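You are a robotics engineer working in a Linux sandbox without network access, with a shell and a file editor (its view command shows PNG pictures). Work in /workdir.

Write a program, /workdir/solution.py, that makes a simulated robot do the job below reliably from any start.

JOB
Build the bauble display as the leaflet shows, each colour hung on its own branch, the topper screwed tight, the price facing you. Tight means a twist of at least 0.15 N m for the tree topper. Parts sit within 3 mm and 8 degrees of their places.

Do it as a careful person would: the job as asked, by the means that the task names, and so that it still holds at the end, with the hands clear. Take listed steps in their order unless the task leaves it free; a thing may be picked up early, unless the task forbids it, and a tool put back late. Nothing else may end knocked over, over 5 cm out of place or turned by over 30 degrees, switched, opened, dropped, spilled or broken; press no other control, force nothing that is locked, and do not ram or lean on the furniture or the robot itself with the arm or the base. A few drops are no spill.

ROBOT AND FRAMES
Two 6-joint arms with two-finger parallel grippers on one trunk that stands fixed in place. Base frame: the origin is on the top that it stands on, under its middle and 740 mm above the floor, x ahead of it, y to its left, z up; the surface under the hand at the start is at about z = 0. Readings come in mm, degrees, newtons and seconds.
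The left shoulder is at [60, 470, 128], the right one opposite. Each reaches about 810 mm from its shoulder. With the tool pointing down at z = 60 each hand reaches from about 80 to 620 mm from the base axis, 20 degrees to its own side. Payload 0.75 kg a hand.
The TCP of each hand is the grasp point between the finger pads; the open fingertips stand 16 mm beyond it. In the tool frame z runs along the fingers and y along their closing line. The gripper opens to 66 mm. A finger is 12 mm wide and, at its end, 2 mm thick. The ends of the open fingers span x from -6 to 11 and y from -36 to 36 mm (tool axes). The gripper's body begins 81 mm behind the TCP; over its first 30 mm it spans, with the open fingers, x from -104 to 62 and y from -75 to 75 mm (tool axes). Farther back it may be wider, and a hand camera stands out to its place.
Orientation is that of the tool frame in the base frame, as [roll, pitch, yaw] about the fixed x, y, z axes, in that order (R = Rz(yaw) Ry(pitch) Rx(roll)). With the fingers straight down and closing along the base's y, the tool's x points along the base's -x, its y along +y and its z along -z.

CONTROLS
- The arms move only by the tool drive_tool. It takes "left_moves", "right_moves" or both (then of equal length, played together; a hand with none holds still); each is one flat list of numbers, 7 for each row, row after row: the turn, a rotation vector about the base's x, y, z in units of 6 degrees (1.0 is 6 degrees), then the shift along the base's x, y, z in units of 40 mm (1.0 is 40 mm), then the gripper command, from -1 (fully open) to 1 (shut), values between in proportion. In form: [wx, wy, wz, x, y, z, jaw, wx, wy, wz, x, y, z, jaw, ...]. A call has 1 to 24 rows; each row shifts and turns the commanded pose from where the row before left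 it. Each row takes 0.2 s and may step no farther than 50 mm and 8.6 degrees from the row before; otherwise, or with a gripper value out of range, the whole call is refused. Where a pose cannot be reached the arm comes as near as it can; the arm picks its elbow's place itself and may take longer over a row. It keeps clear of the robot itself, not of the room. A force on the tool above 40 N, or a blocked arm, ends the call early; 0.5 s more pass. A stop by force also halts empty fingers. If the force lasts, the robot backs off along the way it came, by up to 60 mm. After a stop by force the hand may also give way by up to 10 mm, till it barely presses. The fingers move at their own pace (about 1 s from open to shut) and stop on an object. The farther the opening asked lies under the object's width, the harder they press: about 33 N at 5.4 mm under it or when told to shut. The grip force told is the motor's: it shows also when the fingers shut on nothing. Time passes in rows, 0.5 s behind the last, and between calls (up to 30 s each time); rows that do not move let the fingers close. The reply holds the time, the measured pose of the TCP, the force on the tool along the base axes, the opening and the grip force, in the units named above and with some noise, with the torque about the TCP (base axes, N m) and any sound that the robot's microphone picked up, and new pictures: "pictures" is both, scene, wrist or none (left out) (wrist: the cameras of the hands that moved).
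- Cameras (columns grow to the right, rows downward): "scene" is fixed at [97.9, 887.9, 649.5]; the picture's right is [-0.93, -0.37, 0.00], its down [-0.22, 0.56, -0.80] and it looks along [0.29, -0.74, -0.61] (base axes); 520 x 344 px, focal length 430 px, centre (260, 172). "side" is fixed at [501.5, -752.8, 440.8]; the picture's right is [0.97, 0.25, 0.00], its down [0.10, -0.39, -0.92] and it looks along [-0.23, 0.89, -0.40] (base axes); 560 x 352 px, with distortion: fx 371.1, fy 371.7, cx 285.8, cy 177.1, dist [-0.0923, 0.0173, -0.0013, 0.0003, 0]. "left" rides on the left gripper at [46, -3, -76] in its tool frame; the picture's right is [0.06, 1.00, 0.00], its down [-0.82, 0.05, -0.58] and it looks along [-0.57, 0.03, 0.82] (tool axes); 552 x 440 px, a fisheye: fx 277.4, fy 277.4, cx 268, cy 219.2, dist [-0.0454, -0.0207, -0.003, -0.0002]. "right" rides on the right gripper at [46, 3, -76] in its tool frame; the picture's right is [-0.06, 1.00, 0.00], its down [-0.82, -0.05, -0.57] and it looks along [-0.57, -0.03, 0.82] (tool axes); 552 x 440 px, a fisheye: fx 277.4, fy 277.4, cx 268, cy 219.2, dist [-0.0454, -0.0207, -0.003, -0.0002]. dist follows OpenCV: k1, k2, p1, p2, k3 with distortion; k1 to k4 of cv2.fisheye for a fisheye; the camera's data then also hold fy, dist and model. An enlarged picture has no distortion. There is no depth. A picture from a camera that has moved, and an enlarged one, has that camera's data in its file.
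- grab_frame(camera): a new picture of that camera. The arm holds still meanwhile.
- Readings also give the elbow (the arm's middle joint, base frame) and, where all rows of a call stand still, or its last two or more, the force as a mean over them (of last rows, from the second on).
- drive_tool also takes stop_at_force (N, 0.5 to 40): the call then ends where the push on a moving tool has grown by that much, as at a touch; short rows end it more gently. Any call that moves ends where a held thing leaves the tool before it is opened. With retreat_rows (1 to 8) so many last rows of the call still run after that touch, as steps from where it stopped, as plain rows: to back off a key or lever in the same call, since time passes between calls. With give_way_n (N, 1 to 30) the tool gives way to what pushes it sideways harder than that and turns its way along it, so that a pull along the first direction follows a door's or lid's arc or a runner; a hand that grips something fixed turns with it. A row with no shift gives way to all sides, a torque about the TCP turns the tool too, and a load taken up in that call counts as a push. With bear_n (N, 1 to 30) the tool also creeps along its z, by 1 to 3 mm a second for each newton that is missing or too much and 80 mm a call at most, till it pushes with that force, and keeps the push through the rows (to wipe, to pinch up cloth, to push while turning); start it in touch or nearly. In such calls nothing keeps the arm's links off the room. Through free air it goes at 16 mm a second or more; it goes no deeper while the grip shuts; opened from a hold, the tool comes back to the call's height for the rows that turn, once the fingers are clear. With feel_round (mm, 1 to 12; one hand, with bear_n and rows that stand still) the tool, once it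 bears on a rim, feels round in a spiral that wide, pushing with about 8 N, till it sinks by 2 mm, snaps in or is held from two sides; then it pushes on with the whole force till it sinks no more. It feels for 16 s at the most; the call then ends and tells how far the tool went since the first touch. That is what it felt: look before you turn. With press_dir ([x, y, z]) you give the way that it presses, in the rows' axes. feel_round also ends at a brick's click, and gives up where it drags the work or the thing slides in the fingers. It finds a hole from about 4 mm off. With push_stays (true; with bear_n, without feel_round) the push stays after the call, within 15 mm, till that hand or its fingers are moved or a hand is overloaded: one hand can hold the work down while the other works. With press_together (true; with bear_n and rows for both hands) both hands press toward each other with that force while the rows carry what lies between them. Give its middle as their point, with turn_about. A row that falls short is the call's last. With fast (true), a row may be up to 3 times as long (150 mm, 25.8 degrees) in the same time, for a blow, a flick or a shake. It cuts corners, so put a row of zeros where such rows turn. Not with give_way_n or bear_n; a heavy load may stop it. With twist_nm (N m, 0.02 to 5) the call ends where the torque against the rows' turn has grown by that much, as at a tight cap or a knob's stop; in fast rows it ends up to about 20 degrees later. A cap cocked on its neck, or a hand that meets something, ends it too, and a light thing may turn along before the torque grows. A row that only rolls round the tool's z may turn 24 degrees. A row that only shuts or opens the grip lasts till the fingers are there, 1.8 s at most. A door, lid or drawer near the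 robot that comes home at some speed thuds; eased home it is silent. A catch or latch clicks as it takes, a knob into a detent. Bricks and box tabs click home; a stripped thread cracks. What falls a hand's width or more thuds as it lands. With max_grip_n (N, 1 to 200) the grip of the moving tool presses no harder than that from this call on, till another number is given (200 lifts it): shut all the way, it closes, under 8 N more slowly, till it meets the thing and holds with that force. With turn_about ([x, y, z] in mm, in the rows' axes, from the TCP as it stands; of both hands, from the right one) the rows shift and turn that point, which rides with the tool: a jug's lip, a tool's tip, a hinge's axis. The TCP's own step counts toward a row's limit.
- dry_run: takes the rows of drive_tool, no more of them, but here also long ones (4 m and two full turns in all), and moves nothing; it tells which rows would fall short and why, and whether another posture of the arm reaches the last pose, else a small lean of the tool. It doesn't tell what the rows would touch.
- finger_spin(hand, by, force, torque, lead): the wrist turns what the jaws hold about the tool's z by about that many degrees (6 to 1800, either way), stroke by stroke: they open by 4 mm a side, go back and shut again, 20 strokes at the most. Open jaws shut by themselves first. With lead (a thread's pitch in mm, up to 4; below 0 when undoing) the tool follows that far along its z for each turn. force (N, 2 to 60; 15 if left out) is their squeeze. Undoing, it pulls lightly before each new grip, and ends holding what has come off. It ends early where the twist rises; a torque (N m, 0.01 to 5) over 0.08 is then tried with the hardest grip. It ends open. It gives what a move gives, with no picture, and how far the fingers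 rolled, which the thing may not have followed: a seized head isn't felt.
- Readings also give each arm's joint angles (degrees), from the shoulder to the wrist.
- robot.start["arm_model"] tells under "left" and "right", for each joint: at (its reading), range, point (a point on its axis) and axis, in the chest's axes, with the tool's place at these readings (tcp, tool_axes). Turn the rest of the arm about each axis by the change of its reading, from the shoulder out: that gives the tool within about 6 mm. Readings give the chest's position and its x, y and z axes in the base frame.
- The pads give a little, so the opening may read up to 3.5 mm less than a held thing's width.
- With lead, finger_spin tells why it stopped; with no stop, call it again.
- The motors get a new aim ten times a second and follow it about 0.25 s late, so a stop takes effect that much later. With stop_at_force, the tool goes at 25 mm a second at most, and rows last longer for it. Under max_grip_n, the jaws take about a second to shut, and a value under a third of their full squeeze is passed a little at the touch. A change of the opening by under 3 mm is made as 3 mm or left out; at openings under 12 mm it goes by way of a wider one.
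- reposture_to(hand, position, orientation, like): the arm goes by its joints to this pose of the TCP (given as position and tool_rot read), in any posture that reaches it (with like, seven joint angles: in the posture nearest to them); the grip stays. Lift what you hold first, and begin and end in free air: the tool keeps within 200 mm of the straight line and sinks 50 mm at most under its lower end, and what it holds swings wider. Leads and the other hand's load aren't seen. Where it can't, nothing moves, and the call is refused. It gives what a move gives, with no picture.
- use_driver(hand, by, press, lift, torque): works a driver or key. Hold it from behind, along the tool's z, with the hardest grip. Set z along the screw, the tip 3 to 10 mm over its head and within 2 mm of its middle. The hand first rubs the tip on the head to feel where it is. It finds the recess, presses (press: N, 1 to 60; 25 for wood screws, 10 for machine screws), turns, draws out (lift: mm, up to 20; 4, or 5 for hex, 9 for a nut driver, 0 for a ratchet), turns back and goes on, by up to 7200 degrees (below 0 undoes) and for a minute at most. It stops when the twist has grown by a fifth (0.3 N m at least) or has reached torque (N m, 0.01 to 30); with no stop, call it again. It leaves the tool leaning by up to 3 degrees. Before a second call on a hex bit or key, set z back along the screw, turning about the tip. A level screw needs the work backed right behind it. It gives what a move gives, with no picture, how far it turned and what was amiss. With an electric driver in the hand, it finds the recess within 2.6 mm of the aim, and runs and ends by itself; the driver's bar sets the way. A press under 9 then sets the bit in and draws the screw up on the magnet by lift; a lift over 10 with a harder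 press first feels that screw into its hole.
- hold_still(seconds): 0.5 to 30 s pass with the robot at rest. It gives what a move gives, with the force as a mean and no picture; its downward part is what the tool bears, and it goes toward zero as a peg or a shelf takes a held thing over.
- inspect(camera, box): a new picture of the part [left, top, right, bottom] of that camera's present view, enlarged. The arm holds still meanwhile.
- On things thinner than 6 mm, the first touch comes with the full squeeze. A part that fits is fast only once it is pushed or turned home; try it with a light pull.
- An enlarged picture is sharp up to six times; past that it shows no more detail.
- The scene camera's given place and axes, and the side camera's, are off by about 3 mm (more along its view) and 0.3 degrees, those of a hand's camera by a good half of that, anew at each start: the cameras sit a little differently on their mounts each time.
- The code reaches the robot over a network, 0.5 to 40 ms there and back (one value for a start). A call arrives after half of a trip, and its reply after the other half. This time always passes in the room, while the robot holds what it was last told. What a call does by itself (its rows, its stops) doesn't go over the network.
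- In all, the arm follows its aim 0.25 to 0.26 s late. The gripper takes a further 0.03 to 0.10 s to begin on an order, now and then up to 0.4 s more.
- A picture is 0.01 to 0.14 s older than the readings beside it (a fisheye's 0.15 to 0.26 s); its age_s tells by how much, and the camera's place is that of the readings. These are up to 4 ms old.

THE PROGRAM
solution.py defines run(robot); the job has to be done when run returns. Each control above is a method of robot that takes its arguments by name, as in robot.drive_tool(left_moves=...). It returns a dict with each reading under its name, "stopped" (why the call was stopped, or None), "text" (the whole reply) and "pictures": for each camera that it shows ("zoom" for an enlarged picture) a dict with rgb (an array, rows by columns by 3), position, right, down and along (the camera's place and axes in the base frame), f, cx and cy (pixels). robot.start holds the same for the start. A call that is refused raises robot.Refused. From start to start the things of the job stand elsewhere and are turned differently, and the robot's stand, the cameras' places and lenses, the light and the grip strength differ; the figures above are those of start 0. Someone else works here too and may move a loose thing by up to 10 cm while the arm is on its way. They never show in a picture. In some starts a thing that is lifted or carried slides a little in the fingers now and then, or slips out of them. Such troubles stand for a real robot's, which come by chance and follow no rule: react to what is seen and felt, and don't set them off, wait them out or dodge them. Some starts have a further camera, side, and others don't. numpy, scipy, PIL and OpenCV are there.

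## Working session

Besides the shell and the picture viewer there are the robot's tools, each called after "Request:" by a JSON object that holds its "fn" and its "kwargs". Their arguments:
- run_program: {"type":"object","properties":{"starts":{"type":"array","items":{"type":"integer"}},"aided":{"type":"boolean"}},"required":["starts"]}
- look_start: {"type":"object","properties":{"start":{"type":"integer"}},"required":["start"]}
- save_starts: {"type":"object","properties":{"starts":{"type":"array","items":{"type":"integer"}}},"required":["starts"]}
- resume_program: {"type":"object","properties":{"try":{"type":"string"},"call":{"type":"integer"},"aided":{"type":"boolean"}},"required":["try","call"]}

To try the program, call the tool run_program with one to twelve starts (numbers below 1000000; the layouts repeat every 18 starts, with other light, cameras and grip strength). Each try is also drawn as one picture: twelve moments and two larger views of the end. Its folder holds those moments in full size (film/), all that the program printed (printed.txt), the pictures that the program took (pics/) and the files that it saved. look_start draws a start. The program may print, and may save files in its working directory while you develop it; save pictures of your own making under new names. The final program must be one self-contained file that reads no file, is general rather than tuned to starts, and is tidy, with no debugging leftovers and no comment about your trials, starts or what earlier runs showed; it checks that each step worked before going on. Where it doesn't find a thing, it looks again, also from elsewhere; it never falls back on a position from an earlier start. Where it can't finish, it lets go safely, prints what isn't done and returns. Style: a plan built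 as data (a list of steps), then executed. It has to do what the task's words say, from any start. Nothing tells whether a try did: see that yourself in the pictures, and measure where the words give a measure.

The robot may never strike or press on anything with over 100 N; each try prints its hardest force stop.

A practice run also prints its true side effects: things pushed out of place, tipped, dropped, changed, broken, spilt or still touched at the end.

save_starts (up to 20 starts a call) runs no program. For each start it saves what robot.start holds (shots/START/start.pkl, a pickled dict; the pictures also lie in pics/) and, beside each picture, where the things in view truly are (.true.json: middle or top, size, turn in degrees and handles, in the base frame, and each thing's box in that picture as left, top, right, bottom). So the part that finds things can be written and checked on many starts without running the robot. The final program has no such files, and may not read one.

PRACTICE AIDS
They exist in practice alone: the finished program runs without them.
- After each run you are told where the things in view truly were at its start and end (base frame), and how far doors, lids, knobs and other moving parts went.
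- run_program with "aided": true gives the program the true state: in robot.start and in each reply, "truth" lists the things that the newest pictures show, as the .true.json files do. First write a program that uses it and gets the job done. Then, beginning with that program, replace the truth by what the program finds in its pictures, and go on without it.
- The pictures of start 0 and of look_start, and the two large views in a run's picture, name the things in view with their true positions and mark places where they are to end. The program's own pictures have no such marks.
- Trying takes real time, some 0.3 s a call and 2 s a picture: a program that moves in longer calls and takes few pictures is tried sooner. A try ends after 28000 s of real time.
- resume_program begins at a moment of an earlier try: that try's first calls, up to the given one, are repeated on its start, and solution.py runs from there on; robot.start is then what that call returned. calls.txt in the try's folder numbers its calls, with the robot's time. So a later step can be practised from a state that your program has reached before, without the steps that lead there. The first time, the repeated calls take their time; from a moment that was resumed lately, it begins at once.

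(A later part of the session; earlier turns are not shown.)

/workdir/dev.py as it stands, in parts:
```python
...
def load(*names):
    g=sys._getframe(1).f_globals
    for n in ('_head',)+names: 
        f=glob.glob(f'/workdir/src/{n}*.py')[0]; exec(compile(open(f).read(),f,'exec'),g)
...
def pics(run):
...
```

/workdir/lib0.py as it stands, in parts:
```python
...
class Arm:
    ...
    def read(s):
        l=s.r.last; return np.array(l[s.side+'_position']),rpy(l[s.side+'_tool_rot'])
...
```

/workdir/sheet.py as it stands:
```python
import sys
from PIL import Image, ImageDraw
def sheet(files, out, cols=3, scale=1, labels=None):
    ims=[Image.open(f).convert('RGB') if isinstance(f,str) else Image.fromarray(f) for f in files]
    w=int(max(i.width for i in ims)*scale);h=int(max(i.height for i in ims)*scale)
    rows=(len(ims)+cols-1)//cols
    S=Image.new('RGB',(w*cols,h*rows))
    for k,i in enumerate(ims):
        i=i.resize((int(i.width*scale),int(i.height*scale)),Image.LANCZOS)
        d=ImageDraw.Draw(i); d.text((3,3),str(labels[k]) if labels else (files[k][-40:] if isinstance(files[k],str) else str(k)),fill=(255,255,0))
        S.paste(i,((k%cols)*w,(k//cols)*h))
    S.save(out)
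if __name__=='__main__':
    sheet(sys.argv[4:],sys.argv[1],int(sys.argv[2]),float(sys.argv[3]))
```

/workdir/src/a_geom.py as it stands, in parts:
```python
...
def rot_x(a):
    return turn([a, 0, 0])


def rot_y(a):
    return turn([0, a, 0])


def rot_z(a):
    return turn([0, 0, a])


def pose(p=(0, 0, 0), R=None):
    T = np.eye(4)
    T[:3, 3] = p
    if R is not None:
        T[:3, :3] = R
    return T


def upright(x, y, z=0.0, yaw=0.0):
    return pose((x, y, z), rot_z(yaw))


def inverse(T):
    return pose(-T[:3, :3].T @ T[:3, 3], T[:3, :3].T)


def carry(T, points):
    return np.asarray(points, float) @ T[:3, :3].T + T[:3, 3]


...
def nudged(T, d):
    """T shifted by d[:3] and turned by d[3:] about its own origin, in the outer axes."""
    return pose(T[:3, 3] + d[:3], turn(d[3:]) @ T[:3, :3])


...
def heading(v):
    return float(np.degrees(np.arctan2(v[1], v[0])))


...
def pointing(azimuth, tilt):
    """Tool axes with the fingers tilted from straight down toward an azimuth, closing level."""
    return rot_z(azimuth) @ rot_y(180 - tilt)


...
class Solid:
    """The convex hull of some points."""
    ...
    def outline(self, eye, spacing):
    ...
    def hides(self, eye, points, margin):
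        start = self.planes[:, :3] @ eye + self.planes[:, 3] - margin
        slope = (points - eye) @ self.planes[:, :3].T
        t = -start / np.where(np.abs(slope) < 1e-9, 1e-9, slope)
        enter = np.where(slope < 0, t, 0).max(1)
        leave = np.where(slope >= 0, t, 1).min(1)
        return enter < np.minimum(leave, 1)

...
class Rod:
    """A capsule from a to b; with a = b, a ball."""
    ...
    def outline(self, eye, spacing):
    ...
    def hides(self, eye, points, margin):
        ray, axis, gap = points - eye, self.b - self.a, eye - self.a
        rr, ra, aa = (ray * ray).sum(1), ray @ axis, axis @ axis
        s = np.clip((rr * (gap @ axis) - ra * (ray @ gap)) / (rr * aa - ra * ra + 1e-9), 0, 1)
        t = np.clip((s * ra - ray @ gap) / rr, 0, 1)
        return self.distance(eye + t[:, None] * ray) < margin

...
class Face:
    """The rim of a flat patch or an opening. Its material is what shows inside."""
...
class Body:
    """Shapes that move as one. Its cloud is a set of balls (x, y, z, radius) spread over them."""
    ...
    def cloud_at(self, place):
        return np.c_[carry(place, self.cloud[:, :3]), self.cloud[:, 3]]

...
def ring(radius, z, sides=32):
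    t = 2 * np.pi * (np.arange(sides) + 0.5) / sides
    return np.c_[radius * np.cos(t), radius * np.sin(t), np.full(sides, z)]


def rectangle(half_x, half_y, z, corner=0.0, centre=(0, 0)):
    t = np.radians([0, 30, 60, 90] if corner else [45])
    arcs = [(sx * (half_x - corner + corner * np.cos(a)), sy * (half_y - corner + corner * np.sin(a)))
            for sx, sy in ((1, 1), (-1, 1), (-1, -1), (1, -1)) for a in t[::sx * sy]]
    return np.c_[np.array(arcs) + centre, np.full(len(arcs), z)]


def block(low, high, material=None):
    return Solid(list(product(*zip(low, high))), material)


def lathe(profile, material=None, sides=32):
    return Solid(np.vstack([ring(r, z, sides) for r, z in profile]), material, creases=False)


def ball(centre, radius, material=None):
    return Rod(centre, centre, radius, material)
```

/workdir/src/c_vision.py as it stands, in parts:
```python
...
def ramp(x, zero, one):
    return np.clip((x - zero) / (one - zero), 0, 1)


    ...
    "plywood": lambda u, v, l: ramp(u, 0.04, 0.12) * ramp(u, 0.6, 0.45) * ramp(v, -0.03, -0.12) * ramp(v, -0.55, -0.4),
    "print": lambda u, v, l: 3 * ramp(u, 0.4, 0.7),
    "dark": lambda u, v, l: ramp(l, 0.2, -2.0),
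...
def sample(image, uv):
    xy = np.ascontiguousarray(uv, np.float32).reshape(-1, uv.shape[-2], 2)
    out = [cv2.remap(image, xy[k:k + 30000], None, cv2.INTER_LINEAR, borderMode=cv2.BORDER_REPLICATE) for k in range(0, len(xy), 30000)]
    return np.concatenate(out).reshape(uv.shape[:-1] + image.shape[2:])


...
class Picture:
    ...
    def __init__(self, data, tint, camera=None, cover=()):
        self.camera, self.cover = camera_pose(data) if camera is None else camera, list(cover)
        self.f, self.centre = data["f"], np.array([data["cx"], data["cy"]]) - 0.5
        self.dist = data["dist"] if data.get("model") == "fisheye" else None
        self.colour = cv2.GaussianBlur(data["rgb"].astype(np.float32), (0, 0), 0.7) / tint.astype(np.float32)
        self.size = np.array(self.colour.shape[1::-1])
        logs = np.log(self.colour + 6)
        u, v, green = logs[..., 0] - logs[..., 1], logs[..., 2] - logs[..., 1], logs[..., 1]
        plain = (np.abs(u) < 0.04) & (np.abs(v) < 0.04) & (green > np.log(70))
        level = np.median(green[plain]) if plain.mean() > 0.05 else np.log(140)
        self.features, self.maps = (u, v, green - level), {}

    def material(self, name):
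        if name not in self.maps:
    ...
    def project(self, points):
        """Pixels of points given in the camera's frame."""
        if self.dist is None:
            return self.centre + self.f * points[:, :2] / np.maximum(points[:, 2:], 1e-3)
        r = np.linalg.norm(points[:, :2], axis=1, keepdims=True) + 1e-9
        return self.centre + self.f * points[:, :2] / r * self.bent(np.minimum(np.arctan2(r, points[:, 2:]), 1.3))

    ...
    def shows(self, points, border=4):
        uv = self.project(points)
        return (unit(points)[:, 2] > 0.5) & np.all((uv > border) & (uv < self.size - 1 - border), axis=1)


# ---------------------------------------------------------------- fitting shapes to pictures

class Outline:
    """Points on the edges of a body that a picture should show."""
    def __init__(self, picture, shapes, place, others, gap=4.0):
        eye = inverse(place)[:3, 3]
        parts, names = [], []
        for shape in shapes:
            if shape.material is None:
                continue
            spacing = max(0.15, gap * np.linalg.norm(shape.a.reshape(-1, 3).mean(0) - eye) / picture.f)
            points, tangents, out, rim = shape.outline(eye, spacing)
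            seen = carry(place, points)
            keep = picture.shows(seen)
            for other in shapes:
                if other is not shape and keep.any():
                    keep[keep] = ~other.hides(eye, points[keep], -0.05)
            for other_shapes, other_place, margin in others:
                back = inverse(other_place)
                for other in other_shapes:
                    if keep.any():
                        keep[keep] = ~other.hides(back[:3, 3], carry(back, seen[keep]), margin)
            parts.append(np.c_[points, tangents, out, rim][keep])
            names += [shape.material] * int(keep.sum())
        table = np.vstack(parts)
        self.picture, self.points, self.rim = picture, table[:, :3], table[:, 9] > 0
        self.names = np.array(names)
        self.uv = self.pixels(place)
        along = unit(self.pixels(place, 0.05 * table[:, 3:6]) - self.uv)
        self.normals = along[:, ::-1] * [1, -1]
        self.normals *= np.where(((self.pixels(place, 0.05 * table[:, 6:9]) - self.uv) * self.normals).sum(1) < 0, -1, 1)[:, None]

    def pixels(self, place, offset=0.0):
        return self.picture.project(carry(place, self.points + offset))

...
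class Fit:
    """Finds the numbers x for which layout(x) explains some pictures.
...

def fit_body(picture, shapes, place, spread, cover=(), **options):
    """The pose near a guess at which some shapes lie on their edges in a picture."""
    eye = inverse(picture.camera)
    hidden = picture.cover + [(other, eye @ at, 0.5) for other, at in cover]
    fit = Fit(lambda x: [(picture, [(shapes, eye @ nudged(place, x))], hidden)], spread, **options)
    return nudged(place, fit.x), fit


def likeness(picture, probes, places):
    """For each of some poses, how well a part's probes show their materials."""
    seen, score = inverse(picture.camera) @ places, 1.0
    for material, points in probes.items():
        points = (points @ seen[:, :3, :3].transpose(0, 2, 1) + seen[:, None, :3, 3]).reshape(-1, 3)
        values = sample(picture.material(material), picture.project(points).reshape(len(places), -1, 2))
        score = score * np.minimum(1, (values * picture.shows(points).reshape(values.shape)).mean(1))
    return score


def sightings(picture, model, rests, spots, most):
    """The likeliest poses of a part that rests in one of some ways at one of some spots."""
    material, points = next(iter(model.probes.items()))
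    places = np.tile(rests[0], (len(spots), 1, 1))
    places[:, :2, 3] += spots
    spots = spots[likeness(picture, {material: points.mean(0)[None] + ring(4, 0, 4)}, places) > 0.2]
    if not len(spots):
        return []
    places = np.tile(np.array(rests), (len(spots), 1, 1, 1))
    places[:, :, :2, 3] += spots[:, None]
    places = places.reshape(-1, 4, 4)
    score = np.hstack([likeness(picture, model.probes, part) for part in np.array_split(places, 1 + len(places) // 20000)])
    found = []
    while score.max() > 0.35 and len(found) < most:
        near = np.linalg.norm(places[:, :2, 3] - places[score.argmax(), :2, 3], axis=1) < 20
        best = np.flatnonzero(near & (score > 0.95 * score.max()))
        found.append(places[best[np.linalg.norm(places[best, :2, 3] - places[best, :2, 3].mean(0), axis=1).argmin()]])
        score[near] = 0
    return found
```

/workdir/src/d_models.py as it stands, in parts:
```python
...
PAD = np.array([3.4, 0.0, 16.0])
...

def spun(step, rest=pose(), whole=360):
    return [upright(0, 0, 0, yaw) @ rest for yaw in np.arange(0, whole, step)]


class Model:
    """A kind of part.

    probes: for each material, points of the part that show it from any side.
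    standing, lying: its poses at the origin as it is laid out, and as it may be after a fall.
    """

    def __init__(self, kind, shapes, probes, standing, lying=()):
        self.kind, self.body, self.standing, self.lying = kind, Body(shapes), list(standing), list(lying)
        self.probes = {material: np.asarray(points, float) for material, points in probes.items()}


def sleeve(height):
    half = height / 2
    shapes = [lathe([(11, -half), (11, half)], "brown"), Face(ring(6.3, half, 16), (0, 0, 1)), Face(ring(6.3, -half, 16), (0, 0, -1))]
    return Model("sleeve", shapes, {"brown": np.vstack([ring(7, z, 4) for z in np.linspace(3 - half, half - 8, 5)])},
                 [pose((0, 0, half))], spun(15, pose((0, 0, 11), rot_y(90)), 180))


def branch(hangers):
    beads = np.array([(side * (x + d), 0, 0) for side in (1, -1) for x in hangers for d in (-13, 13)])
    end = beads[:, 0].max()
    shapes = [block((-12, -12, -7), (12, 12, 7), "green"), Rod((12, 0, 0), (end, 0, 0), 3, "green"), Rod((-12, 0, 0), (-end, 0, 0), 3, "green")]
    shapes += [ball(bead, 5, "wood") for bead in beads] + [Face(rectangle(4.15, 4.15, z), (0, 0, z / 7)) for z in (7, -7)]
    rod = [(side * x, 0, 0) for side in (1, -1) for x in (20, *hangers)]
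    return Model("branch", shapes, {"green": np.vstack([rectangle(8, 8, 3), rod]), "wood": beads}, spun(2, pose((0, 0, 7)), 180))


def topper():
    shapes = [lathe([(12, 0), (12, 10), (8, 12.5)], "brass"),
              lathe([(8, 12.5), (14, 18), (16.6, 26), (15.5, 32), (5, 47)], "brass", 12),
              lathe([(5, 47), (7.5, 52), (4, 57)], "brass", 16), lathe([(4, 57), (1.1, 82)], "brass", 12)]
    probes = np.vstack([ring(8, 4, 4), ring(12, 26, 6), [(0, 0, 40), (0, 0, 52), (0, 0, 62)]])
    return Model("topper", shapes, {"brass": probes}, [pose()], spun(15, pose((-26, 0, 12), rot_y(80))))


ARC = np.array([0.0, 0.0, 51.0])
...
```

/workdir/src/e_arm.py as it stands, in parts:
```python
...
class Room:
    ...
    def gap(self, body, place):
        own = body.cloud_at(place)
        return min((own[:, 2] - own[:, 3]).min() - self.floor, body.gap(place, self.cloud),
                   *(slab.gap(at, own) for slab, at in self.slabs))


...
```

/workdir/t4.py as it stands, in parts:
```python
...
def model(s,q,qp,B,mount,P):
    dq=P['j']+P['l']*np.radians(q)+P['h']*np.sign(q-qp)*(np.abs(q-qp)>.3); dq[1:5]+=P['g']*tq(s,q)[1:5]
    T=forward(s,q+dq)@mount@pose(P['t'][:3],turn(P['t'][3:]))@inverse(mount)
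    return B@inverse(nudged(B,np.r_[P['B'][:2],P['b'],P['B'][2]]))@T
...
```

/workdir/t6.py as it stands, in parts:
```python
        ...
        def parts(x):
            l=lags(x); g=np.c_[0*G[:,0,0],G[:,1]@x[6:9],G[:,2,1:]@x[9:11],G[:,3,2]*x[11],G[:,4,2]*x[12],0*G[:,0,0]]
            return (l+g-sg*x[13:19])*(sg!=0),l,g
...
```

View /workdir/v/a.png

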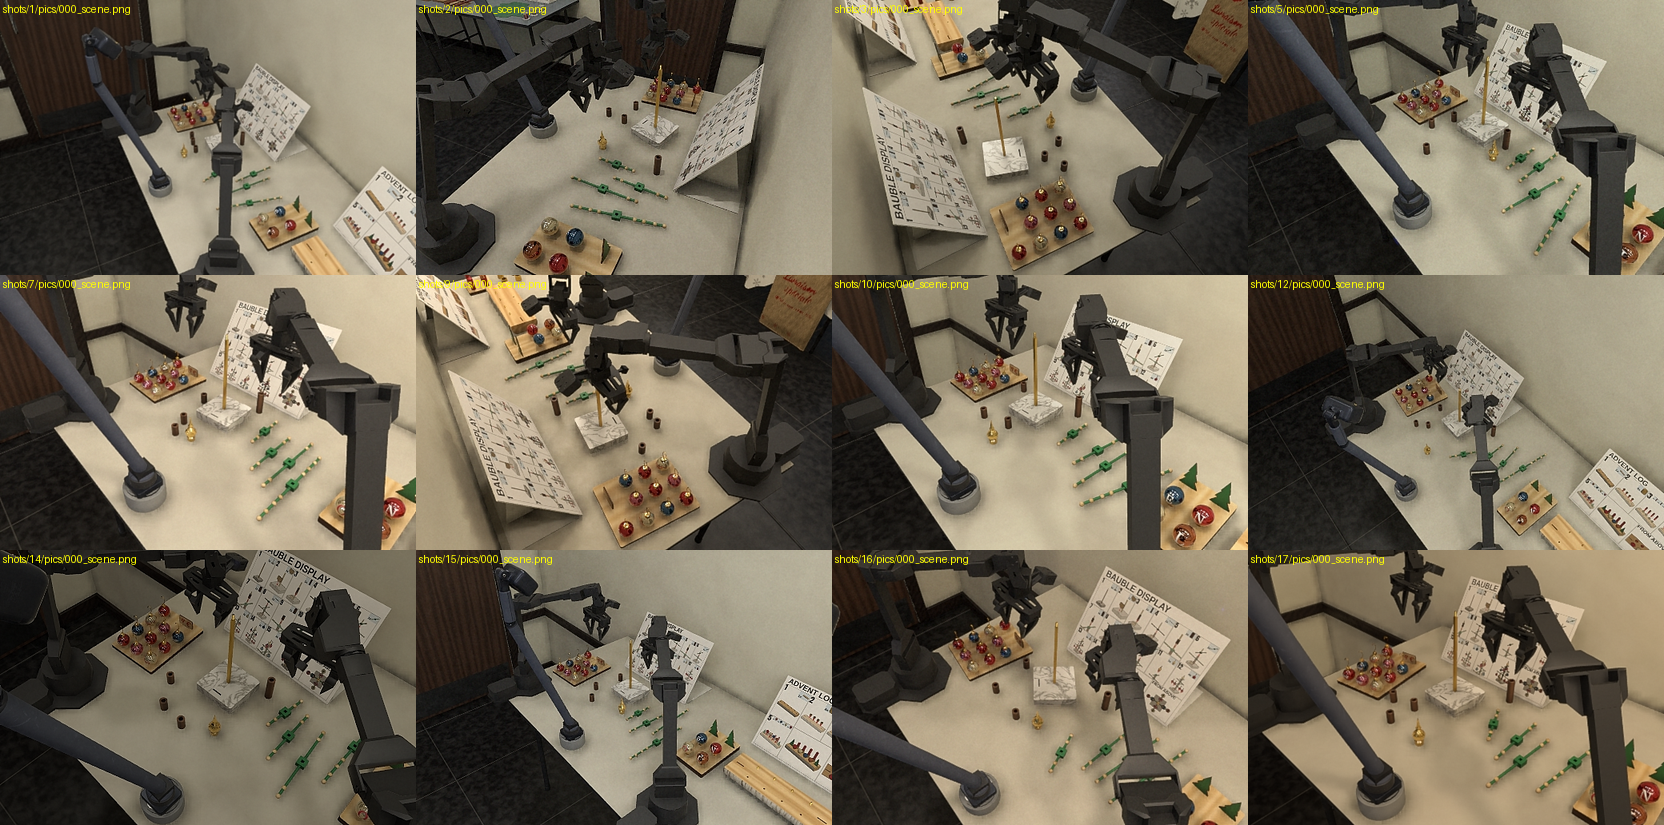

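```bash
cd /workdir && python - <<'E'
s=open('src/c_vision.py').read()
old=s[s.index("            seen = carry(place, points)\n"):s.index("        self.uv = self.pixels(place)")]
new='''            keep = picture.shows(carry(place, points))
            for other in shapes:
                if other is not shape and keep.any():
                    keep[keep] = ~other.hides(eye, points[keep], -0.05)
            parts.append(np.c_[points, tangents, out, rim][keep])
            names += [shape.material] * int(keep.sum())
        table, keep = np.vstack(parts), np.ones(len(names), bool)
        for other_shapes, other_place, margin in others:
            back = inverse(other_place)
            points = carry(back @ place, table[:, :3])
            for other in other_shapes:
                keep[keep] = ~other.hides(back[:3, 3], points[keep], margin)
        table, self.names = table[keep], np.array(names)[keep]
        self.picture, self.points, self.rim = picture, table[:, :3], table[:, 9] > 0
'''
s=s.replace(old,new)
s=s.replace("score = score * np.minimum(1, (values * picture.shows(points).reshape(values.shape)).mean(1))","score = score * np.minimum(1, (values * picture.shows(points).reshape(values.shape)).mean(1) / expected)")
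s=s.replace("    for material, points in probes.items():\n        points = (points","    for material, expected, points in probes:\n        points = (points")
s=s.replace('''    material, points = next(iter(model.probes.items()))
''','''    material, _, points = model.probes[0]
''').replace("{material: points.mean(0)[None] + ring(4, 0, 4)}, places) > 0.2]","[(material, 1, points[::max(1, len(points) // 5)] * 0.3 + points.mean(0) * 0.7)], places) > 0.1]")
s=s.replace("\n\n\n\ndef fit_body","\n\n\ndef fit_body")
open('src/c_vision.py','w').write(s)

s=open('src/d_models.py').read()
s=s[:s.index('def spun(')]+'''def spun(step, rest=pose(), whole=360):
    return [upright(0, 0, 0, yaw) @ rest for yaw in np.arange(0, whole, step)]


def grip(point, azimuth, tilt, depth=6.0, roll=0.0):
    """The tool's pose that has a point between the pads, some way behind their ends."""
    return pose(point, pointing(azimuth, tilt) @ rot_z(roll)) @ pose((0, 0, depth) - PAD)


class Sleeve:
    """Every kind of part tells:

    body: its shapes.
    probes: (material, share, points), where that share of the points shows the material from any side.
    standing, lying: its poses at the origin as it is laid out, and as it may be after a fall.
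    span, opening, squeeze: its width between the pads, the opening to go round it, and the grip force.
    """
    span, opening, squeeze = 22.0, 40.0, 25.0

    def __init__(self, height):
        self.half = half = height / 2
        self.body = Body([lathe([(11, -half), (11, half)], "brown"),
                          Face(ring(6.3, half, 16), (0, 0, 1)), Face(ring(6.3, -half, 16), (0, 0, -1))])
        self.probes = [("brown", 0.9, np.vstack([ring(7, z, 4) for z in np.linspace(3 - half, half - 8, 5)]))]
        self.standing, self.lying = [pose((0, 0, half))], spun(15, pose((0, 0, 11), rot_y(90)), 180)
        self.symmetries = spun(10)

    def grips(self):
        return [grip((0, 0, self.half - 11), azimuth, 49, 9) for azimuth in range(0, 360, 10)]


class Branch:
    span, opening, squeeze, half = 24.0, 42.0, 30.0, 7.0

    def __init__(self, hangers):
        self.hangers = hangers
        beads = np.array([(side * (x + d), 0, 0) for side in (1, -1) for x in hangers for d in (-13, 13)], float)
        self.end = beads[:, 0].max()
        shapes = [block((-12, -12, -7), (12, 12, 7), "green")] + [Rod((12 * s, 0, 0), (self.end * s, 0, 0), 3, "green") for s in (1, -1)]
        shapes += [ball(bead, 5, "wood") for bead in beads] + [Face(rectangle(4.15, 4.15, z), (0, 0, z / 7)) for z in (7, -7)]
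        self.body = Body(shapes)
        rod = [(side * x, 0, 0) for side in (1, -1) for x in (20, *hangers)]
        self.probes = [("green", 0.9, np.vstack([rectangle(8, 8, 3), rod])), ("wood", 0.9, beads)]
        self.standing, self.lying = spun(2, pose((0, 0, 7)), 180), []
        self.symmetries = spun(180)

    def grips(self, tilts=(47,), back=5):
        return [end @ grip((-back, 0, 3.5), 0, tilt) for end in self.symmetries for tilt in tilts]


class Topper:
    span, opening, squeeze, half = 33.0, 52.0, 33.0, 0.0
    body = Body([lathe([(12, 0), (12, 10), (8, 12.5)], "brass"),
                 lathe([(8, 12.5), (14, 18), (16.6, 26), (15.5, 32), (5, 47)], "brass", 12),
                 lathe([(5, 47), (7.5, 52), (4, 57)], "brass", 16), lathe([(4, 57), (1.1, 82)], "brass", 12)])
    probes = [("brass", 0.85, np.vstack([ring(8, 4, 4), ring(12, 26, 6), [(0, 0, 40), (0, 0, 52), (0, 0, 62)]]))]
    standing, lying, symmetries = [pose()], spun(15, pose((-26, 0, 12), rot_y(80))), spun(10)

    def grips(self):
        return [grip((0, 0, 27), azimuth, 32, 10) for azimuth in range(0, 360, 10)]


ARC = np.array([0.0, 0.0, 51.0])
HOOK = np.array([(x, 0, z) for x, z in [(0, 26), (0, 32.5), (-7.5, 40.5), (-7.5, 51), (-5.3, 56.3), (0, 58.5), (5.3, 56.3), (7.5, 51), (7.5, 50)]])


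class Bauble:
    """Its hook opens toward +x."""
    span, opening, squeeze = 1.6, 22.0, 20.0
    standing, symmetries = [upright(0, 0, 27, 90)], [pose()]
    lying = [T for roll in (90, -90) for T in spun(20, pose((0, 0, 20), rot_y(109) @ rot_z(roll)))]

    def __init__(self, colour):
        shapes = [ball((0, 0, 1), 19.4, colour), lathe([(7.2, 18.5), (6, 26.2)], "brass", 12)]
        self.body = Body(shapes + [Rod(a, b, 0.8, "brass") for a, b in zip(HOOK, HOOK[1:])])
        self.probes = [(colour, 0.45 if colour == "gold" else 0.7, np.vstack([ring(14, 0, 12), ring(8, -8, 4)])),
                       ("brass", 0.5, np.vstack([ring(4, 25, 6), ring(5, 21, 6)]))]

    def grips(self):
        return [grip(ARC, 180, tilt, -2.5) for tilt in (41, 38, 44, 48)]


TAB = 10.0


class Tag:
    """Its price is on the side of -y."""
    span, opening, squeeze = 4.0, 24.0, 25.0
    plate = rectangle(29, 16.5, 0, 5, (0, TAB + 16.5))[:, [0, 2, 1]]
    body = Body([Solid(np.vstack([plate - (0, 2, 0), plate + (0, 2, 0)]), "plywood"), block((-15, -2, 0), (15, 2, TAB), "plywood")])
    probes = [("print", 0.3, np.array(list(product(range(-16, 17, 4), [-2.0], (21, 26, 31))))),
              ("plywood", 0.9, np.array([(x, -2, z) for x in (-25, 25) for z in (16, 26, 36)] + [(x, -2, 40.0) for x in (-15, 0, 15)]))]
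    standing, symmetries = spun(10), [pose()]
    lying = [T for face in (90, -90) for T in spun(10, pose((0, 0, 2), rot_x(face)) @ pose((0, 0, -26)))]

    def grips(self):
        return [end @ grip((x, 0, 32), 0, tilt, 8, roll) for end in spun(180) for x in (0, -10) for tilt in (40, 34, 28, 46) for roll in (0, 180)]


KIT = [("price tag", Tag(), 1), ("long sleeve", Sleeve(75), 1), ("short sleeve", Sleeve(36), 3),
       ("longest branch", Branch((66, 124)), 1), ("long branch", Branch((99,)), 1),
       ("short branch", Branch((75,)), 1), ("shortest branch", Branch((51,)), 1), ("topper", Topper(), 1),
       ("red bauble", Bauble("red"), 4), ("gold bauble", Bauble("gold"), 2),
       ("blue bauble", Bauble("blue"), 2), ("pink bauble", Bauble("pink"), 2)]


class Thing:
    """A part: place is its pose in the room, in_hand in the tool, and seat on the base, where known."""

    def __init__(self, name, kind):
        self.name, self.kind, self.body = name, kind, kind.body
        self.place = self.in_hand = self.seat = None
'''
open('src/d_models.py','w').write(s)
s=open('src/c_vision.py').read()
s=s.replace('"print": lambda u, v, l: 3 * ramp(u, 0.4, 0.7)','"print": lambda u, v, l: ramp(u, 0.35, 0.6)')
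open('src/c_vision.py','w').write(s)
E
cat > t15.py <<'E'
from dev import *
load('a_','b_','c_','d_')
from sheet import sheet
import time
M={n:k for n,k,c in KIT}
spots=np.array(list(product(np.arange(100,520,2.5),np.arange(-300,540,2.5))))
if __name__=='__main__':
  for run in sys.argv[1:]:
    P,X=pics(run)
    for i in X['views']:
        t=time.time(); out=[]; p=P[i]
        for n,m in M.items():
            for pl in sightings(p,m,m.standing,spots,8):
                T,f=fit_body(p,m.body.shapes,pl,[5,5,1.5,.3,.3,15 if 'bauble' in n else 5],reaches=(6,4,2.5,2))
                a,b=likeness(p,m.probes,T[None])[0],f.support[0]
                if a*b>0.2: out.append(f"{n[:3]+n[-3:]}({T[0,3]:.0f},{T[1,3]:.0f},{heading(T[:,0]):.0f}){a:.2f}/{b:.2f}")
        print(i,round(time.time()-t,1),' '.join(out))
E
python t15.py 010_start0 010_start6 | cut -c1-700
```

```text
9 1.3 pritag(263,437,141)1.00/0.22 pritag(268,494,158)0.96/0.35 pritag(285,497,-17)0.99/0.28 pritag(300,343,-21)0.97/0.26 pritag(316,428,-180)0.99/0.23 redble(267,483,80)1.00/0.35 redble(306,356,83)1.00/0.63 redble(316,415,82)1.00/0.52 redble(441,454,88)1.00/0.42 golble(248,366,78)1.00/0.70 golble(383,463,82)0.96/0.73 bluble(325,473,81)0.58/0.43 bluble(365,347,82)0.65/0.60 pinble(374,405,81)0.91/0.49
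10 1.4 pritag(252,419,-52)0.92/0.33 pritag(260,473,-60)1.00/0.30 pritag(266,412,31)0.96/0.23 pritag(279,470,3)0.91/0.25 pritag(285,483,72)0.99/0.32 pritag(305,407,-61)1.00/0.38 pritag(315,396,1)0.92/0.30 loneve(407,261,0)0.66/0.52 loneve(361,270,0)0.68/0.47 shoeve(361,271,1)1.00/0.84 shoeve(407,262,0)1.00/0.88 shoeve(413,247,-0)1.00/0.37 redble(268,483,90)1.00/0.38 redble(308,354,81)1.00/0.49 redble(318,412,80)1.00/0.51 redble(445,453,81)1.00/0.55 redble(376,405,81)0.44/0.51 golble(386,463,81)1.00/0.78 bluble(328,473,83)0.99/0.31 bluble(367,345,82)0.59/0.39 pinble(377,404,81)0.53/0.49
11 1.8 pritag(309,365,168)0.99/0.36 pritag(316,345,51)1.00/0.35 pritag(317,363,138)1.00/0.33 pritag(324,343,-140)0.99/0.30 pritag(255,426,139)0.96/0.34 pritag(258,405,29)0.99/0.32 pritag(302,399,-20)0.86/0.24 pritag(289,348,121)0.86/0.30 loneve(359,271,0)1.00/0.60 loneve(161,227,-0)0.82/0.43 loneve(381,269,0)0.60/0.45 loneve(399,263,0)0.45/0.73 shoeve(161,228,-0)1.00/0.94 shoeve(359,271,0)1.00/0.87 shoeve(392,266,0)0.76/0.52 shoeve(411,259,0)0.70/0.65 shonch(347,-104,-2)0.37/0.86 shonch(364,-49,178)0.74/0.78 topper(362,22,-0)1.00/0.64 topper(364,17,0)1.00/0.57 redble(306,353,82)1.00/0.46 golble(247,362,80)1.00/0.58
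12 2.6 loneve(440,-13,0)1.00/0.83 loneve(449,-20,-0)1.00/0.44 loneve(462,-32,-0)0.89/0.31 shoeve(441,-14,0)1.00/0.58 shoeve(462,-31,-0)1.00/0.32 shoeve(474,-44,-0)1.00/0.50 shoeve(477,-46,-0)1.00/0.48 shoeve(354,265,-0)0.83/0.29 lonnch(368,-163,174)0.80/0.92 lonnch(351,-109,177)0.46/0.73 shonch(351,-109,177)0.96/0.86 shonch(390,-165,174)0.47/0.44 shonch(325,-249,11)0.46/0.58 shonch(367,-53,-2)0.44/0.59 shonch(368,-163,174)0.27/0.81 shonch(367,-53,-2)1.00/0.80 shonch(351,-109,177)0.41/0.72 topper(365,17,-0)1.00/0.67
13 2.4 loneve(443,-12,1)1.00/0.93 loneve(447,-26,-0)1.00/0.47 loneve(437,5,-0)0.91/0.28 shoeve(443,-12,0)1.00/0.61 shoeve(449,-33,-0)1.00/0.22 shoeve(455,-61,-0)1.00/0.46 shoeve(459,-63,0)1.00/0.40 lonnch(370,-163,174)0.80/0.83 shonch(353,-108,177)0.52/0.77 shonch(370,-163,174)0.55/0.75 shonch(343,-245,13)0.38/0.55 shonch(369,-52,-1)0.79/0.64 shonch(321,-253,12)0.50/0.44 topper(366,19,-0)1.00/0.57
18 2.4 loneve(444,-21,0)1.00/0.70 loneve(453,-13,-0)1.00/0.42 loneve(470,1,0)0.83/0.32 shoeve(444,-21,-0)1.00/0.56 shoeve(459,-8,0)1.00/0.35 shoeve(481,11,0)1.00/0.58 shoeve(484,14,0)1.00/0.55 lonnch(340,-257,11)0.80/0.66 lonnch(372,-172,174)1.00/0.74 lonnch(340,-257,11)0.51/0.59 lonnch(354,-118,-3)0.39/0.54 shonch(354,-118,-2)1.00/0.68 shonch(372,-172,175)0.42/0.64 shonch(370,-62,-2)0.40/0.59 shonch(370,-62,-1)1.00/0.67 shonch(354,-118,179)0.39/0.59 topper(367,10,-0)1.00/0.72
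19 2.5 loneve(445,-15,0)1.00/0.76 loneve(451,-1,-0)0.99/0.40 loneve(458,13,-0)0.89/0.33 shoeve(446,-14,0)1.00/0.56 shoeve(454,4,-0)1.00/0.35 shoeve(466,32,-0)1.00/0.66 shoeve(468,36,-0)1.00/0.53 lonnch(342,-252,11)1.00/0.67 lonnch(374,-166,174)0.54/0.75 lonnch(342,-252,12)0.56/0.53 lonnch(357,-112,-2)0.46/0.53 shonch(357,-112,-1)1.00/0.69 shonch(373,-56,-1)0.46/0.49 shonch(372,-56,-1)1.00/0.66 shonch(327,-255,11)0.62/0.40 shonch(356,-249,11)0.69/0.44 shonch(357,-112,-2)0.53/0.63 topper(370,17,0)0.95/0.56 topper(368,2,-0)0.80/0.27
20 1.7 loneve(447,-13,0)0.71/1.00 loneve(367,269,0)0.61/0.94 loneve(466,0,0)0.52/0.76 loneve(369,283,0)0.44/0.50 loneve(483,13,0)0.31/0.71 shoeve(367,269,0)1.00/0.90 shoeve(367,271,0)1.00/0.93 shoeve(447,-13,0)0.85/0.92 shoeve(466,0,0)0.82/0.75 shoeve(478,10,0)0.76/0.78 lonnch(374,-165,174)0.54/0.63 lonnch(356,-110,-2)0.45/0.49 shonch(356,-110,-3)1.00/0.81 shonch(372,-54,-1)0.44/0.54 shonch(373,-54,-2)1.00/0.72 shonch(356,-110,-2)0.56/0.61 topper(370,19,0)1.00/0.61
10 1.2 pritag(246,440,142)0.99/0.21 pritag(253,500,169)1.00/0.23 pritag(251,418,50)0.99/0.32 pritag(258,436,69)0.70/0.34 pritag(293,353,1)0.91/0.30 pritag(292,437,12)0.96/0.23 pritag(305,376,119)1.00/0.29 loneve(264,288,1)0.81/0.54 shoeve(264,289,0)1.00/0.93 redble(247,487,84)1.00/0.56 redble(296,363,86)1.00/0.58 redble(301,422,89)1.00/0.48 redble(425,472,89)1.00/0.47 golble(237,368,83)1.00/0.68 golble(365,477,84)1.00/0.73 bluble(355,358,86)0.65/0.59 bluble(306,482,86)0.49/0.47 pinble(360,417,85)1.00/0.49 pinble(242,424,85)0.81/0.27
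11 1.5 pritag(238,479,-72)1.00/0.35 pritag(247,416,0)0.82/0.25 pritag(260,475,8)0.98/0.25 pritag(255,420,49)1.00/0.34 pritag(265,488,72)0.95/0.38 pritag(292,414,-50)0.73/0.35 pritag(309,406,2)0.93/0.24 pritag(321,421,64)1.00/0.24 redble(249,488,84)1.00/0.51 redble(303,421,86)1.00/0.45 redble(428,470,85)1.00/0.64 redble(296,362,90)0.87/0.83 redble(362,416,85)0.42/0.51 golble(368,476,84)1.00/0.75 bluble(308,479,93)0.95/0.34 pinble(362,416,85)0.62/0.51
12 2.1 pritag(295,375,139)0.98/0.25 pritag(304,354,61)1.00/0.42 pritag(311,367,71)1.00/0.34 pritag(289,406,-10)0.90/0.32 pritag(277,354,-29)0.85/0.41 pritag(236,430,19)0.63/0.43 loneve(261,286,0)0.72/0.35 loneve(189,265,-0)0.76/0.38 shoeve(214,169,0)1.00/0.99 shoeve(261,286,0)0.99/0.89 shoeve(189,265,-0)0.88/0.82 shonch(371,-33,20)0.43/0.62 shonch(367,-100,3)0.31/0.78 shonch(371,-33,19)1.00/0.83 topper(254,-5,0)1.00/0.85 redble(293,360,86)1.00/0.60 golble(233,365,84)1.00/0.60 bluble(353,355,84)0.88/0.54 pinble(239,425,88)0.94/0.30
13 2.3 loneve(218,167,0)1.00/0.29 loneve(489,24,0)1.00/0.81 loneve(504,16,-0)0.96/0.50 loneve(472,33,-0)0.85/0.30 shoeve(218,167,0)1.00/0.77 shoeve(491,24,0)1.00/0.58 shoeve(508,13,-0)1.00/0.38 lonnch(371,-104,0)0.46/0.73 shonch(370,-104,0)1.00/0.88 shonch(374,-35,19)0.44/0.58 shonch(311,-152,178)0.37/0.57 shonch(374,-35,19)1.00/0.80 shonch(371,-104,1)0.36/0.72 topper(256,-5,-1)0.97/0.63
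14 2.3 loneve(491,25,1)1.00/0.89 loneve(496,15,-0)1.00/0.52 loneve(483,43,0)0.85/0.32 shoeve(491,25,0)1.00/0.59 shoeve(506,-0,-0)1.00/0.33 shoeve(512,-19,-0)1.00/0.42 lonnch(289,-151,178)0.28/0.78 shonch(371,-103,-0)0.82/0.83 shonch(374,-33,19)0.60/0.72 shonch(313,-150,177)0.37/0.55 shonch(374,-33,19)1.00/0.81 topper(515,-133,-0)0.96/0.24
19 2.0 loneve(493,23,-0)1.00/1.00 loneve(501,30,0)1.00/0.71 loneve(517,44,0)0.83/0.63 shoeve(493,23,-0)1.00/0.58 shoeve(510,37,0)1.00/0.33 shoeve(519,46,0)1.00/0.23 lonnch(287,-153,177)1.00/0.82 shonch(371,-107,0)1.00/0.76 shonch(287,-153,177)0.56/0.65 shonch(374,-36,18)1.00/0.67 shonch(371,-107,1)0.49/0.68
20 2.5 loneve(488,23,-0)1.00/0.93 loneve(492,31,-0)1.00/0.80 loneve(503,51,0)0.78/0.66 shoeve(488,24,-0)1.00/0.53 shoeve(499,44,0)1.00/0.35 shoeve(507,63,0)1.00/0.31 shoeve(515,78,-0)1.00/0.34 shoeve(214,164,-0)0.89/0.92 shoeve(219,143,-0)0.75/0.28 shoeve(521,93,-0)0.78/0.35 shoeve(210,182,0)0.56/0.50 lonnch(394,-254,5)1.00/0.75 lonnch(286,-154,-2)1.00/0.78 lonnch(394,-254,5)0.56/0.58 lonnch(369,-106,1)0.46/0.56 shonch(369,-107,1)1.00/0.70 shonch(286,-154,-2)0.56/0.70 shonch(371,-36,19)0.43/0.52 shonch(371,-36,19)1.00/0.68 shonch(383,-255,4)0.69/0.38 shonch(410,-253,4)0.69/0.41 shonch(369,-106,0)0.56/0.70 topper(253,-5,-0)1.00/0.70
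21 1.7 loneve(489,26,0)0.97/1.00 loneve(506,40,0)0.84/0.72 loneve(471,12,0)0.68/0.52 loneve(263,285,-0)0.67/0.82 shoeve(263,286,-0)1.00/0.86 shoeve(489,26,0)1.00/0.90 shoeve(505,39,0)1.00/0.72 shoeve(515,46,0)1.00/0.71 shoeve(264,266,0)0.75/0.29 lonnch(285,-150,177)0.53/0.66 lonnch(367,-103,0)0.46/0.65 shonch(367,-103,0)1.00/0.91 shonch(371,-33,19)0.41/0.60 shonch(371,-33,19)1.00/0.83 shonch(367,-103,0)0.55/0.71 topper(252,-0,-0)1.00/0.59
```

```bash
cd /workdir && python - <<'E'
s=open('src/c_vision.py').read()
s=s.replace('''        self.features, self.maps = (u, v, green - level), {}
''','''        self.features, self.maps = (u, v, green - level), {}
        self.unclaimed = np.ones(green.shape, np.float32)
''')
s=s.replace('''

# ---------------------------------------------------------------- fitting shapes''','''
    def share_in_view(self, points):
        """The share of some points of the room that lie in the picture, clear of the robot."""
        points = carry(inverse(self.camera), points)
        clear = self.shows(points)
        for shapes, place, margin in self.cover:
            for shape in shapes:
                clear &= ~shape.hides(inverse(place)[:3, 3], carry(inverse(place), points), margin)
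        return clear.mean()

    def claim(self, shapes, place):
        """Marks the pixels of a thing that has been found, so that they don't count for another."""
        seen = inverse(self.camera) @ place
        for shape in shapes:
            points = carry(seen, shape.outline(inverse(seen)[:3, 3], 4.0)[0])
            if len(points) > 2 and points[:, 2].min() > 20:
                hull = cv2.convexHull(np.round(self.project(points)).astype(np.int32))
                cv2.fillConvexPoly(self.unclaimed, hull, 0)
                cv2.polylines(self.unclaimed, [hull], True, 0, 7)


# ---------------------------------------------------------------- fitting shapes''')
s=s[:s.index('def fit_body(')]+'''def fit_body(pictures, shapes, place, spread, cover=(), **options):
    """The pose near a guess at which some shapes lie on their edges in some pictures."""
    eyes = [inverse(picture.camera) for picture in pictures]
    hidden = [picture.cover + [(other, eye @ at, 0.5) for other, at in cover] for picture, eye in zip(pictures, eyes)]
    fit = Fit(lambda x: [(picture, [(shapes, eye @ nudged(place, x))], others) for picture, eye, others in zip(pictures, eyes, hidden)],
              spread, **options)
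    return nudged(place, fit.x), fit


def likeness(picture, probes, places):
    """For each of some poses, how well a part's probes show their materials."""
    seen, score = inverse(picture.camera) @ places, 1.0
    for material, share, points in probes:
        points = (points @ seen[:, :3, :3].transpose(0, 2, 1) + seen[:, None, :3, 3]).reshape(-1, 3)
        values = sample(picture.material(material) * picture.unclaimed, picture.project(points).reshape(len(places), -1, 2))
        score = score * (values * picture.shows(points).reshape(values.shape)).mean(1) / share
    return score


def sightings(picture, kind, rests, spots, most):
    """The likeliest poses of a part that rests in one of some ways at one of some spots."""
    material, _, points = kind.probes[0]
    places = np.tile(rests[0], (len(spots), 1, 1))
    places[:, :2, 3] += spots
    core = carry(inverse(rests[0]), ring(5, 0, 5) + [0, 0, carry(rests[0], points)[:, 2].mean()])
    spots = spots[likeness(picture, [(material, 1, core)], places) > 0.1]
    if not len(spots):
        return []
    places = np.tile(np.array(rests), (len(spots), 1, 1, 1))
    places[:, :, :2, 3] += spots[:, None]
    places = places.reshape(-1, 4, 4)
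    score = np.hstack([likeness(picture, kind.probes, part) for part in np.array_split(places, 1 + len(places) // 20000)])
    found = []
    while score.max() > 0.35 and len(found) < most:
        near = np.linalg.norm(places[:, :2, 3] - places[score.argmax(), :2, 3], axis=1) < 20
        best = np.flatnonzero(near & (score > 0.93 * score.max()))
        found.append(places[best[np.linalg.norm(places[best, :2, 3] - places[best, :2, 3].mean(0), axis=1).argmin()]])
        score[near] = 0
    return found
'''
open('src/c_vision.py','w').write(s)

s=open('src/d_models.py').read()
s=s.replace('0.45 if colour == "gold" else 0.7','0.7 if colour == "red" else 0.5')
s=s.replace('''    span, opening, squeeze: its width between the pads, the opening to go round it, and the grip force.
    """
''','''    span, opening, squeeze: its width between the pads, the opening to go round it, and the grip force.
    crisp: the share of its outline that a picture may be expected to show.
    """
    crisp = 0.85
''')
s=s.replace("    span, opening, squeeze, half = 24.0, 42.0, 30.0, 7.0","    span, opening, squeeze, crisp, half = 24.0, 42.0, 30.0, 0.75, 7.0")
s=s.replace("    span, opening, squeeze, half = 33.0, 52.0, 33.0, 0.0","    span, opening, squeeze, crisp, half = 33.0, 52.0, 33.0, 0.6, 0.0")
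s=s.replace("    span, opening, squeeze = 1.6, 22.0, 20.0","    span, opening, squeeze, crisp = 1.6, 22.0, 20.0, 0.45")
s=s.replace("    span, opening, squeeze = 4.0, 24.0, 25.0","    span, opening, squeeze, crisp = 4.0, 24.0, 25.0, 0.6")
a=s.index('KIT = '); b=s.index('class Thing')
s=s[:a]+'''KIT = [("longest branch", Branch((66, 124)), 1), ("long branch", Branch((99,)), 1),
       ("short branch", Branch((75,)), 1), ("shortest branch", Branch((51,)), 1),
       ("long sleeve", Sleeve(75), 1), ("short sleeve", Sleeve(36), 3), ("topper", Topper(), 1),
       ("pink bauble", Bauble("pink"), 2), ("red bauble", Bauble("red"), 4), ("blue bauble", Bauble("blue"), 2),
       ("gold bauble", Bauble("gold"), 2), ("price tag", Tag(), 1)]


'''+s[b:]
s+='''

SPOTS = np.array(list(product(np.arange(90, 520, 2.5), np.arange(-290, 560, 2.5))))


def recognise(pictures, things, spots=SPOTS, fallen=False):
    """Gives a place to each thing without one that some pictures show well enough."""
    def take(thing):
        for picture in pictures:
            picture.claim(thing.body.shapes, thing.place)

    for thing in things:
        if thing.place is not None:
            take(thing)
    for _, kind, _ in KIT:
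        missing = [thing for thing in things if thing.kind is kind and thing.place is None and thing.in_hand is None]
        candidates = []
        for picture, rests in product(pictures if missing else [], [kind.standing] + [kind.lying] * (fallen and len(kind.lying) > 0)):
            for guess in sightings(picture, kind, rests, spots, len(missing) + 3):
                place, fit = fit_body([picture], kind.body.shapes, guess, [5, 5, 1.5, 0.3, 0.3, 12], reaches=(6, 4, 2.5, 2))
                candidates.append((fit.support[0] / kind.crisp * picture.share_in_view(kind.body.cloud_at(place)[:, :3]), picture, place))
        for thing in missing:
            scores = [edges * min(1, likeness(picture, kind.probes, place[None])[0]) ** 2 for edges, picture, place in candidates]
            for score, (_, _, place) in sorted(zip(scores, candidates), key=lambda pair: -pair[0]):
                cloud = kind.body.cloud_at(place)
                if score > 0.6 and all(other.body.gap(other.place, cloud) > -3 for other in things if other.place is not None):
                    thing.place, thing.score = place, score
                    take(thing)
                    break
'''
open('src/d_models.py','w').write(s)
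E
cat > t15.py <<'E'
from dev import *
load('a_','b_','c_','d_')
from sheet import sheet
import time
M={n:k for n,k,c in KIT}
if __name__=='__main__':
  for run in sys.argv[1:]:
    P,X=pics(run); t=time.time()
    things=[Thing(n,k) for n,k,c in KIT for _ in range(c)]
    recognise([P[i] for i in X['views']],things)
    print(round(time.time()-t,1),'; '.join(f"{t.name}({t.place[0,3]:.0f},{t.place[1,3]:.0f},{heading(t.place[:,0]):.0f}){t.score:.2f}" if t.place is not None else t.name+' MISSING' for t in things))
E
python t15.py 010_start0 010_start6
```

```text
11.0 longest branch(342,-252,11)0.86; long branch(372,-172,174)1.03; short branch(351,-109,177)1.08; shortest branch(367,-53,-2)1.06; long sleeve(443,-12,4)1.08; short sleeve(161,228,4)1.13; short sleeve(361,271,-1)0.99; short sleeve(407,262,1)0.99; topper(365,17,-2)1.12; pink bauble(377,404,81)1.10; pink bauble MISSING; red bauble(306,356,83)1.44; red bauble(318,414,80)1.24; red bauble(445,453,82)1.23; red bauble(269,484,88)0.72; blue bauble(365,347,82)1.38; blue bauble(325,473,81)1.00; gold bauble(386,463,81)1.77; gold bauble(248,366,81)1.53; price tag(436,356,-100)1.17
10.5 longest branch(394,-254,5)0.98; long branch(287,-153,177)1.14; short branch(367,-103,0)1.21; shortest branch(371,-33,19)1.10; long sleeve(493,23,-2)1.09; short sleeve(214,169,2)1.18; short sleeve(264,289,-4)1.07; short sleeve(189,265,-2)0.73; topper(253,-5,-0)1.02; pink bauble(362,416,85)1.11; pink bauble(241,430,87)0.62; red bauble(428,469,85)1.47; red bauble(293,360,87)1.29; red bauble(247,487,84)1.11; red bauble(302,421,86)1.08; blue bauble(355,358,86)1.32; blue bauble(306,482,86)1.05; gold bauble(368,476,84)1.69; gold bauble(236,368,93)1.52; price tag(424,377,85)1.09
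```

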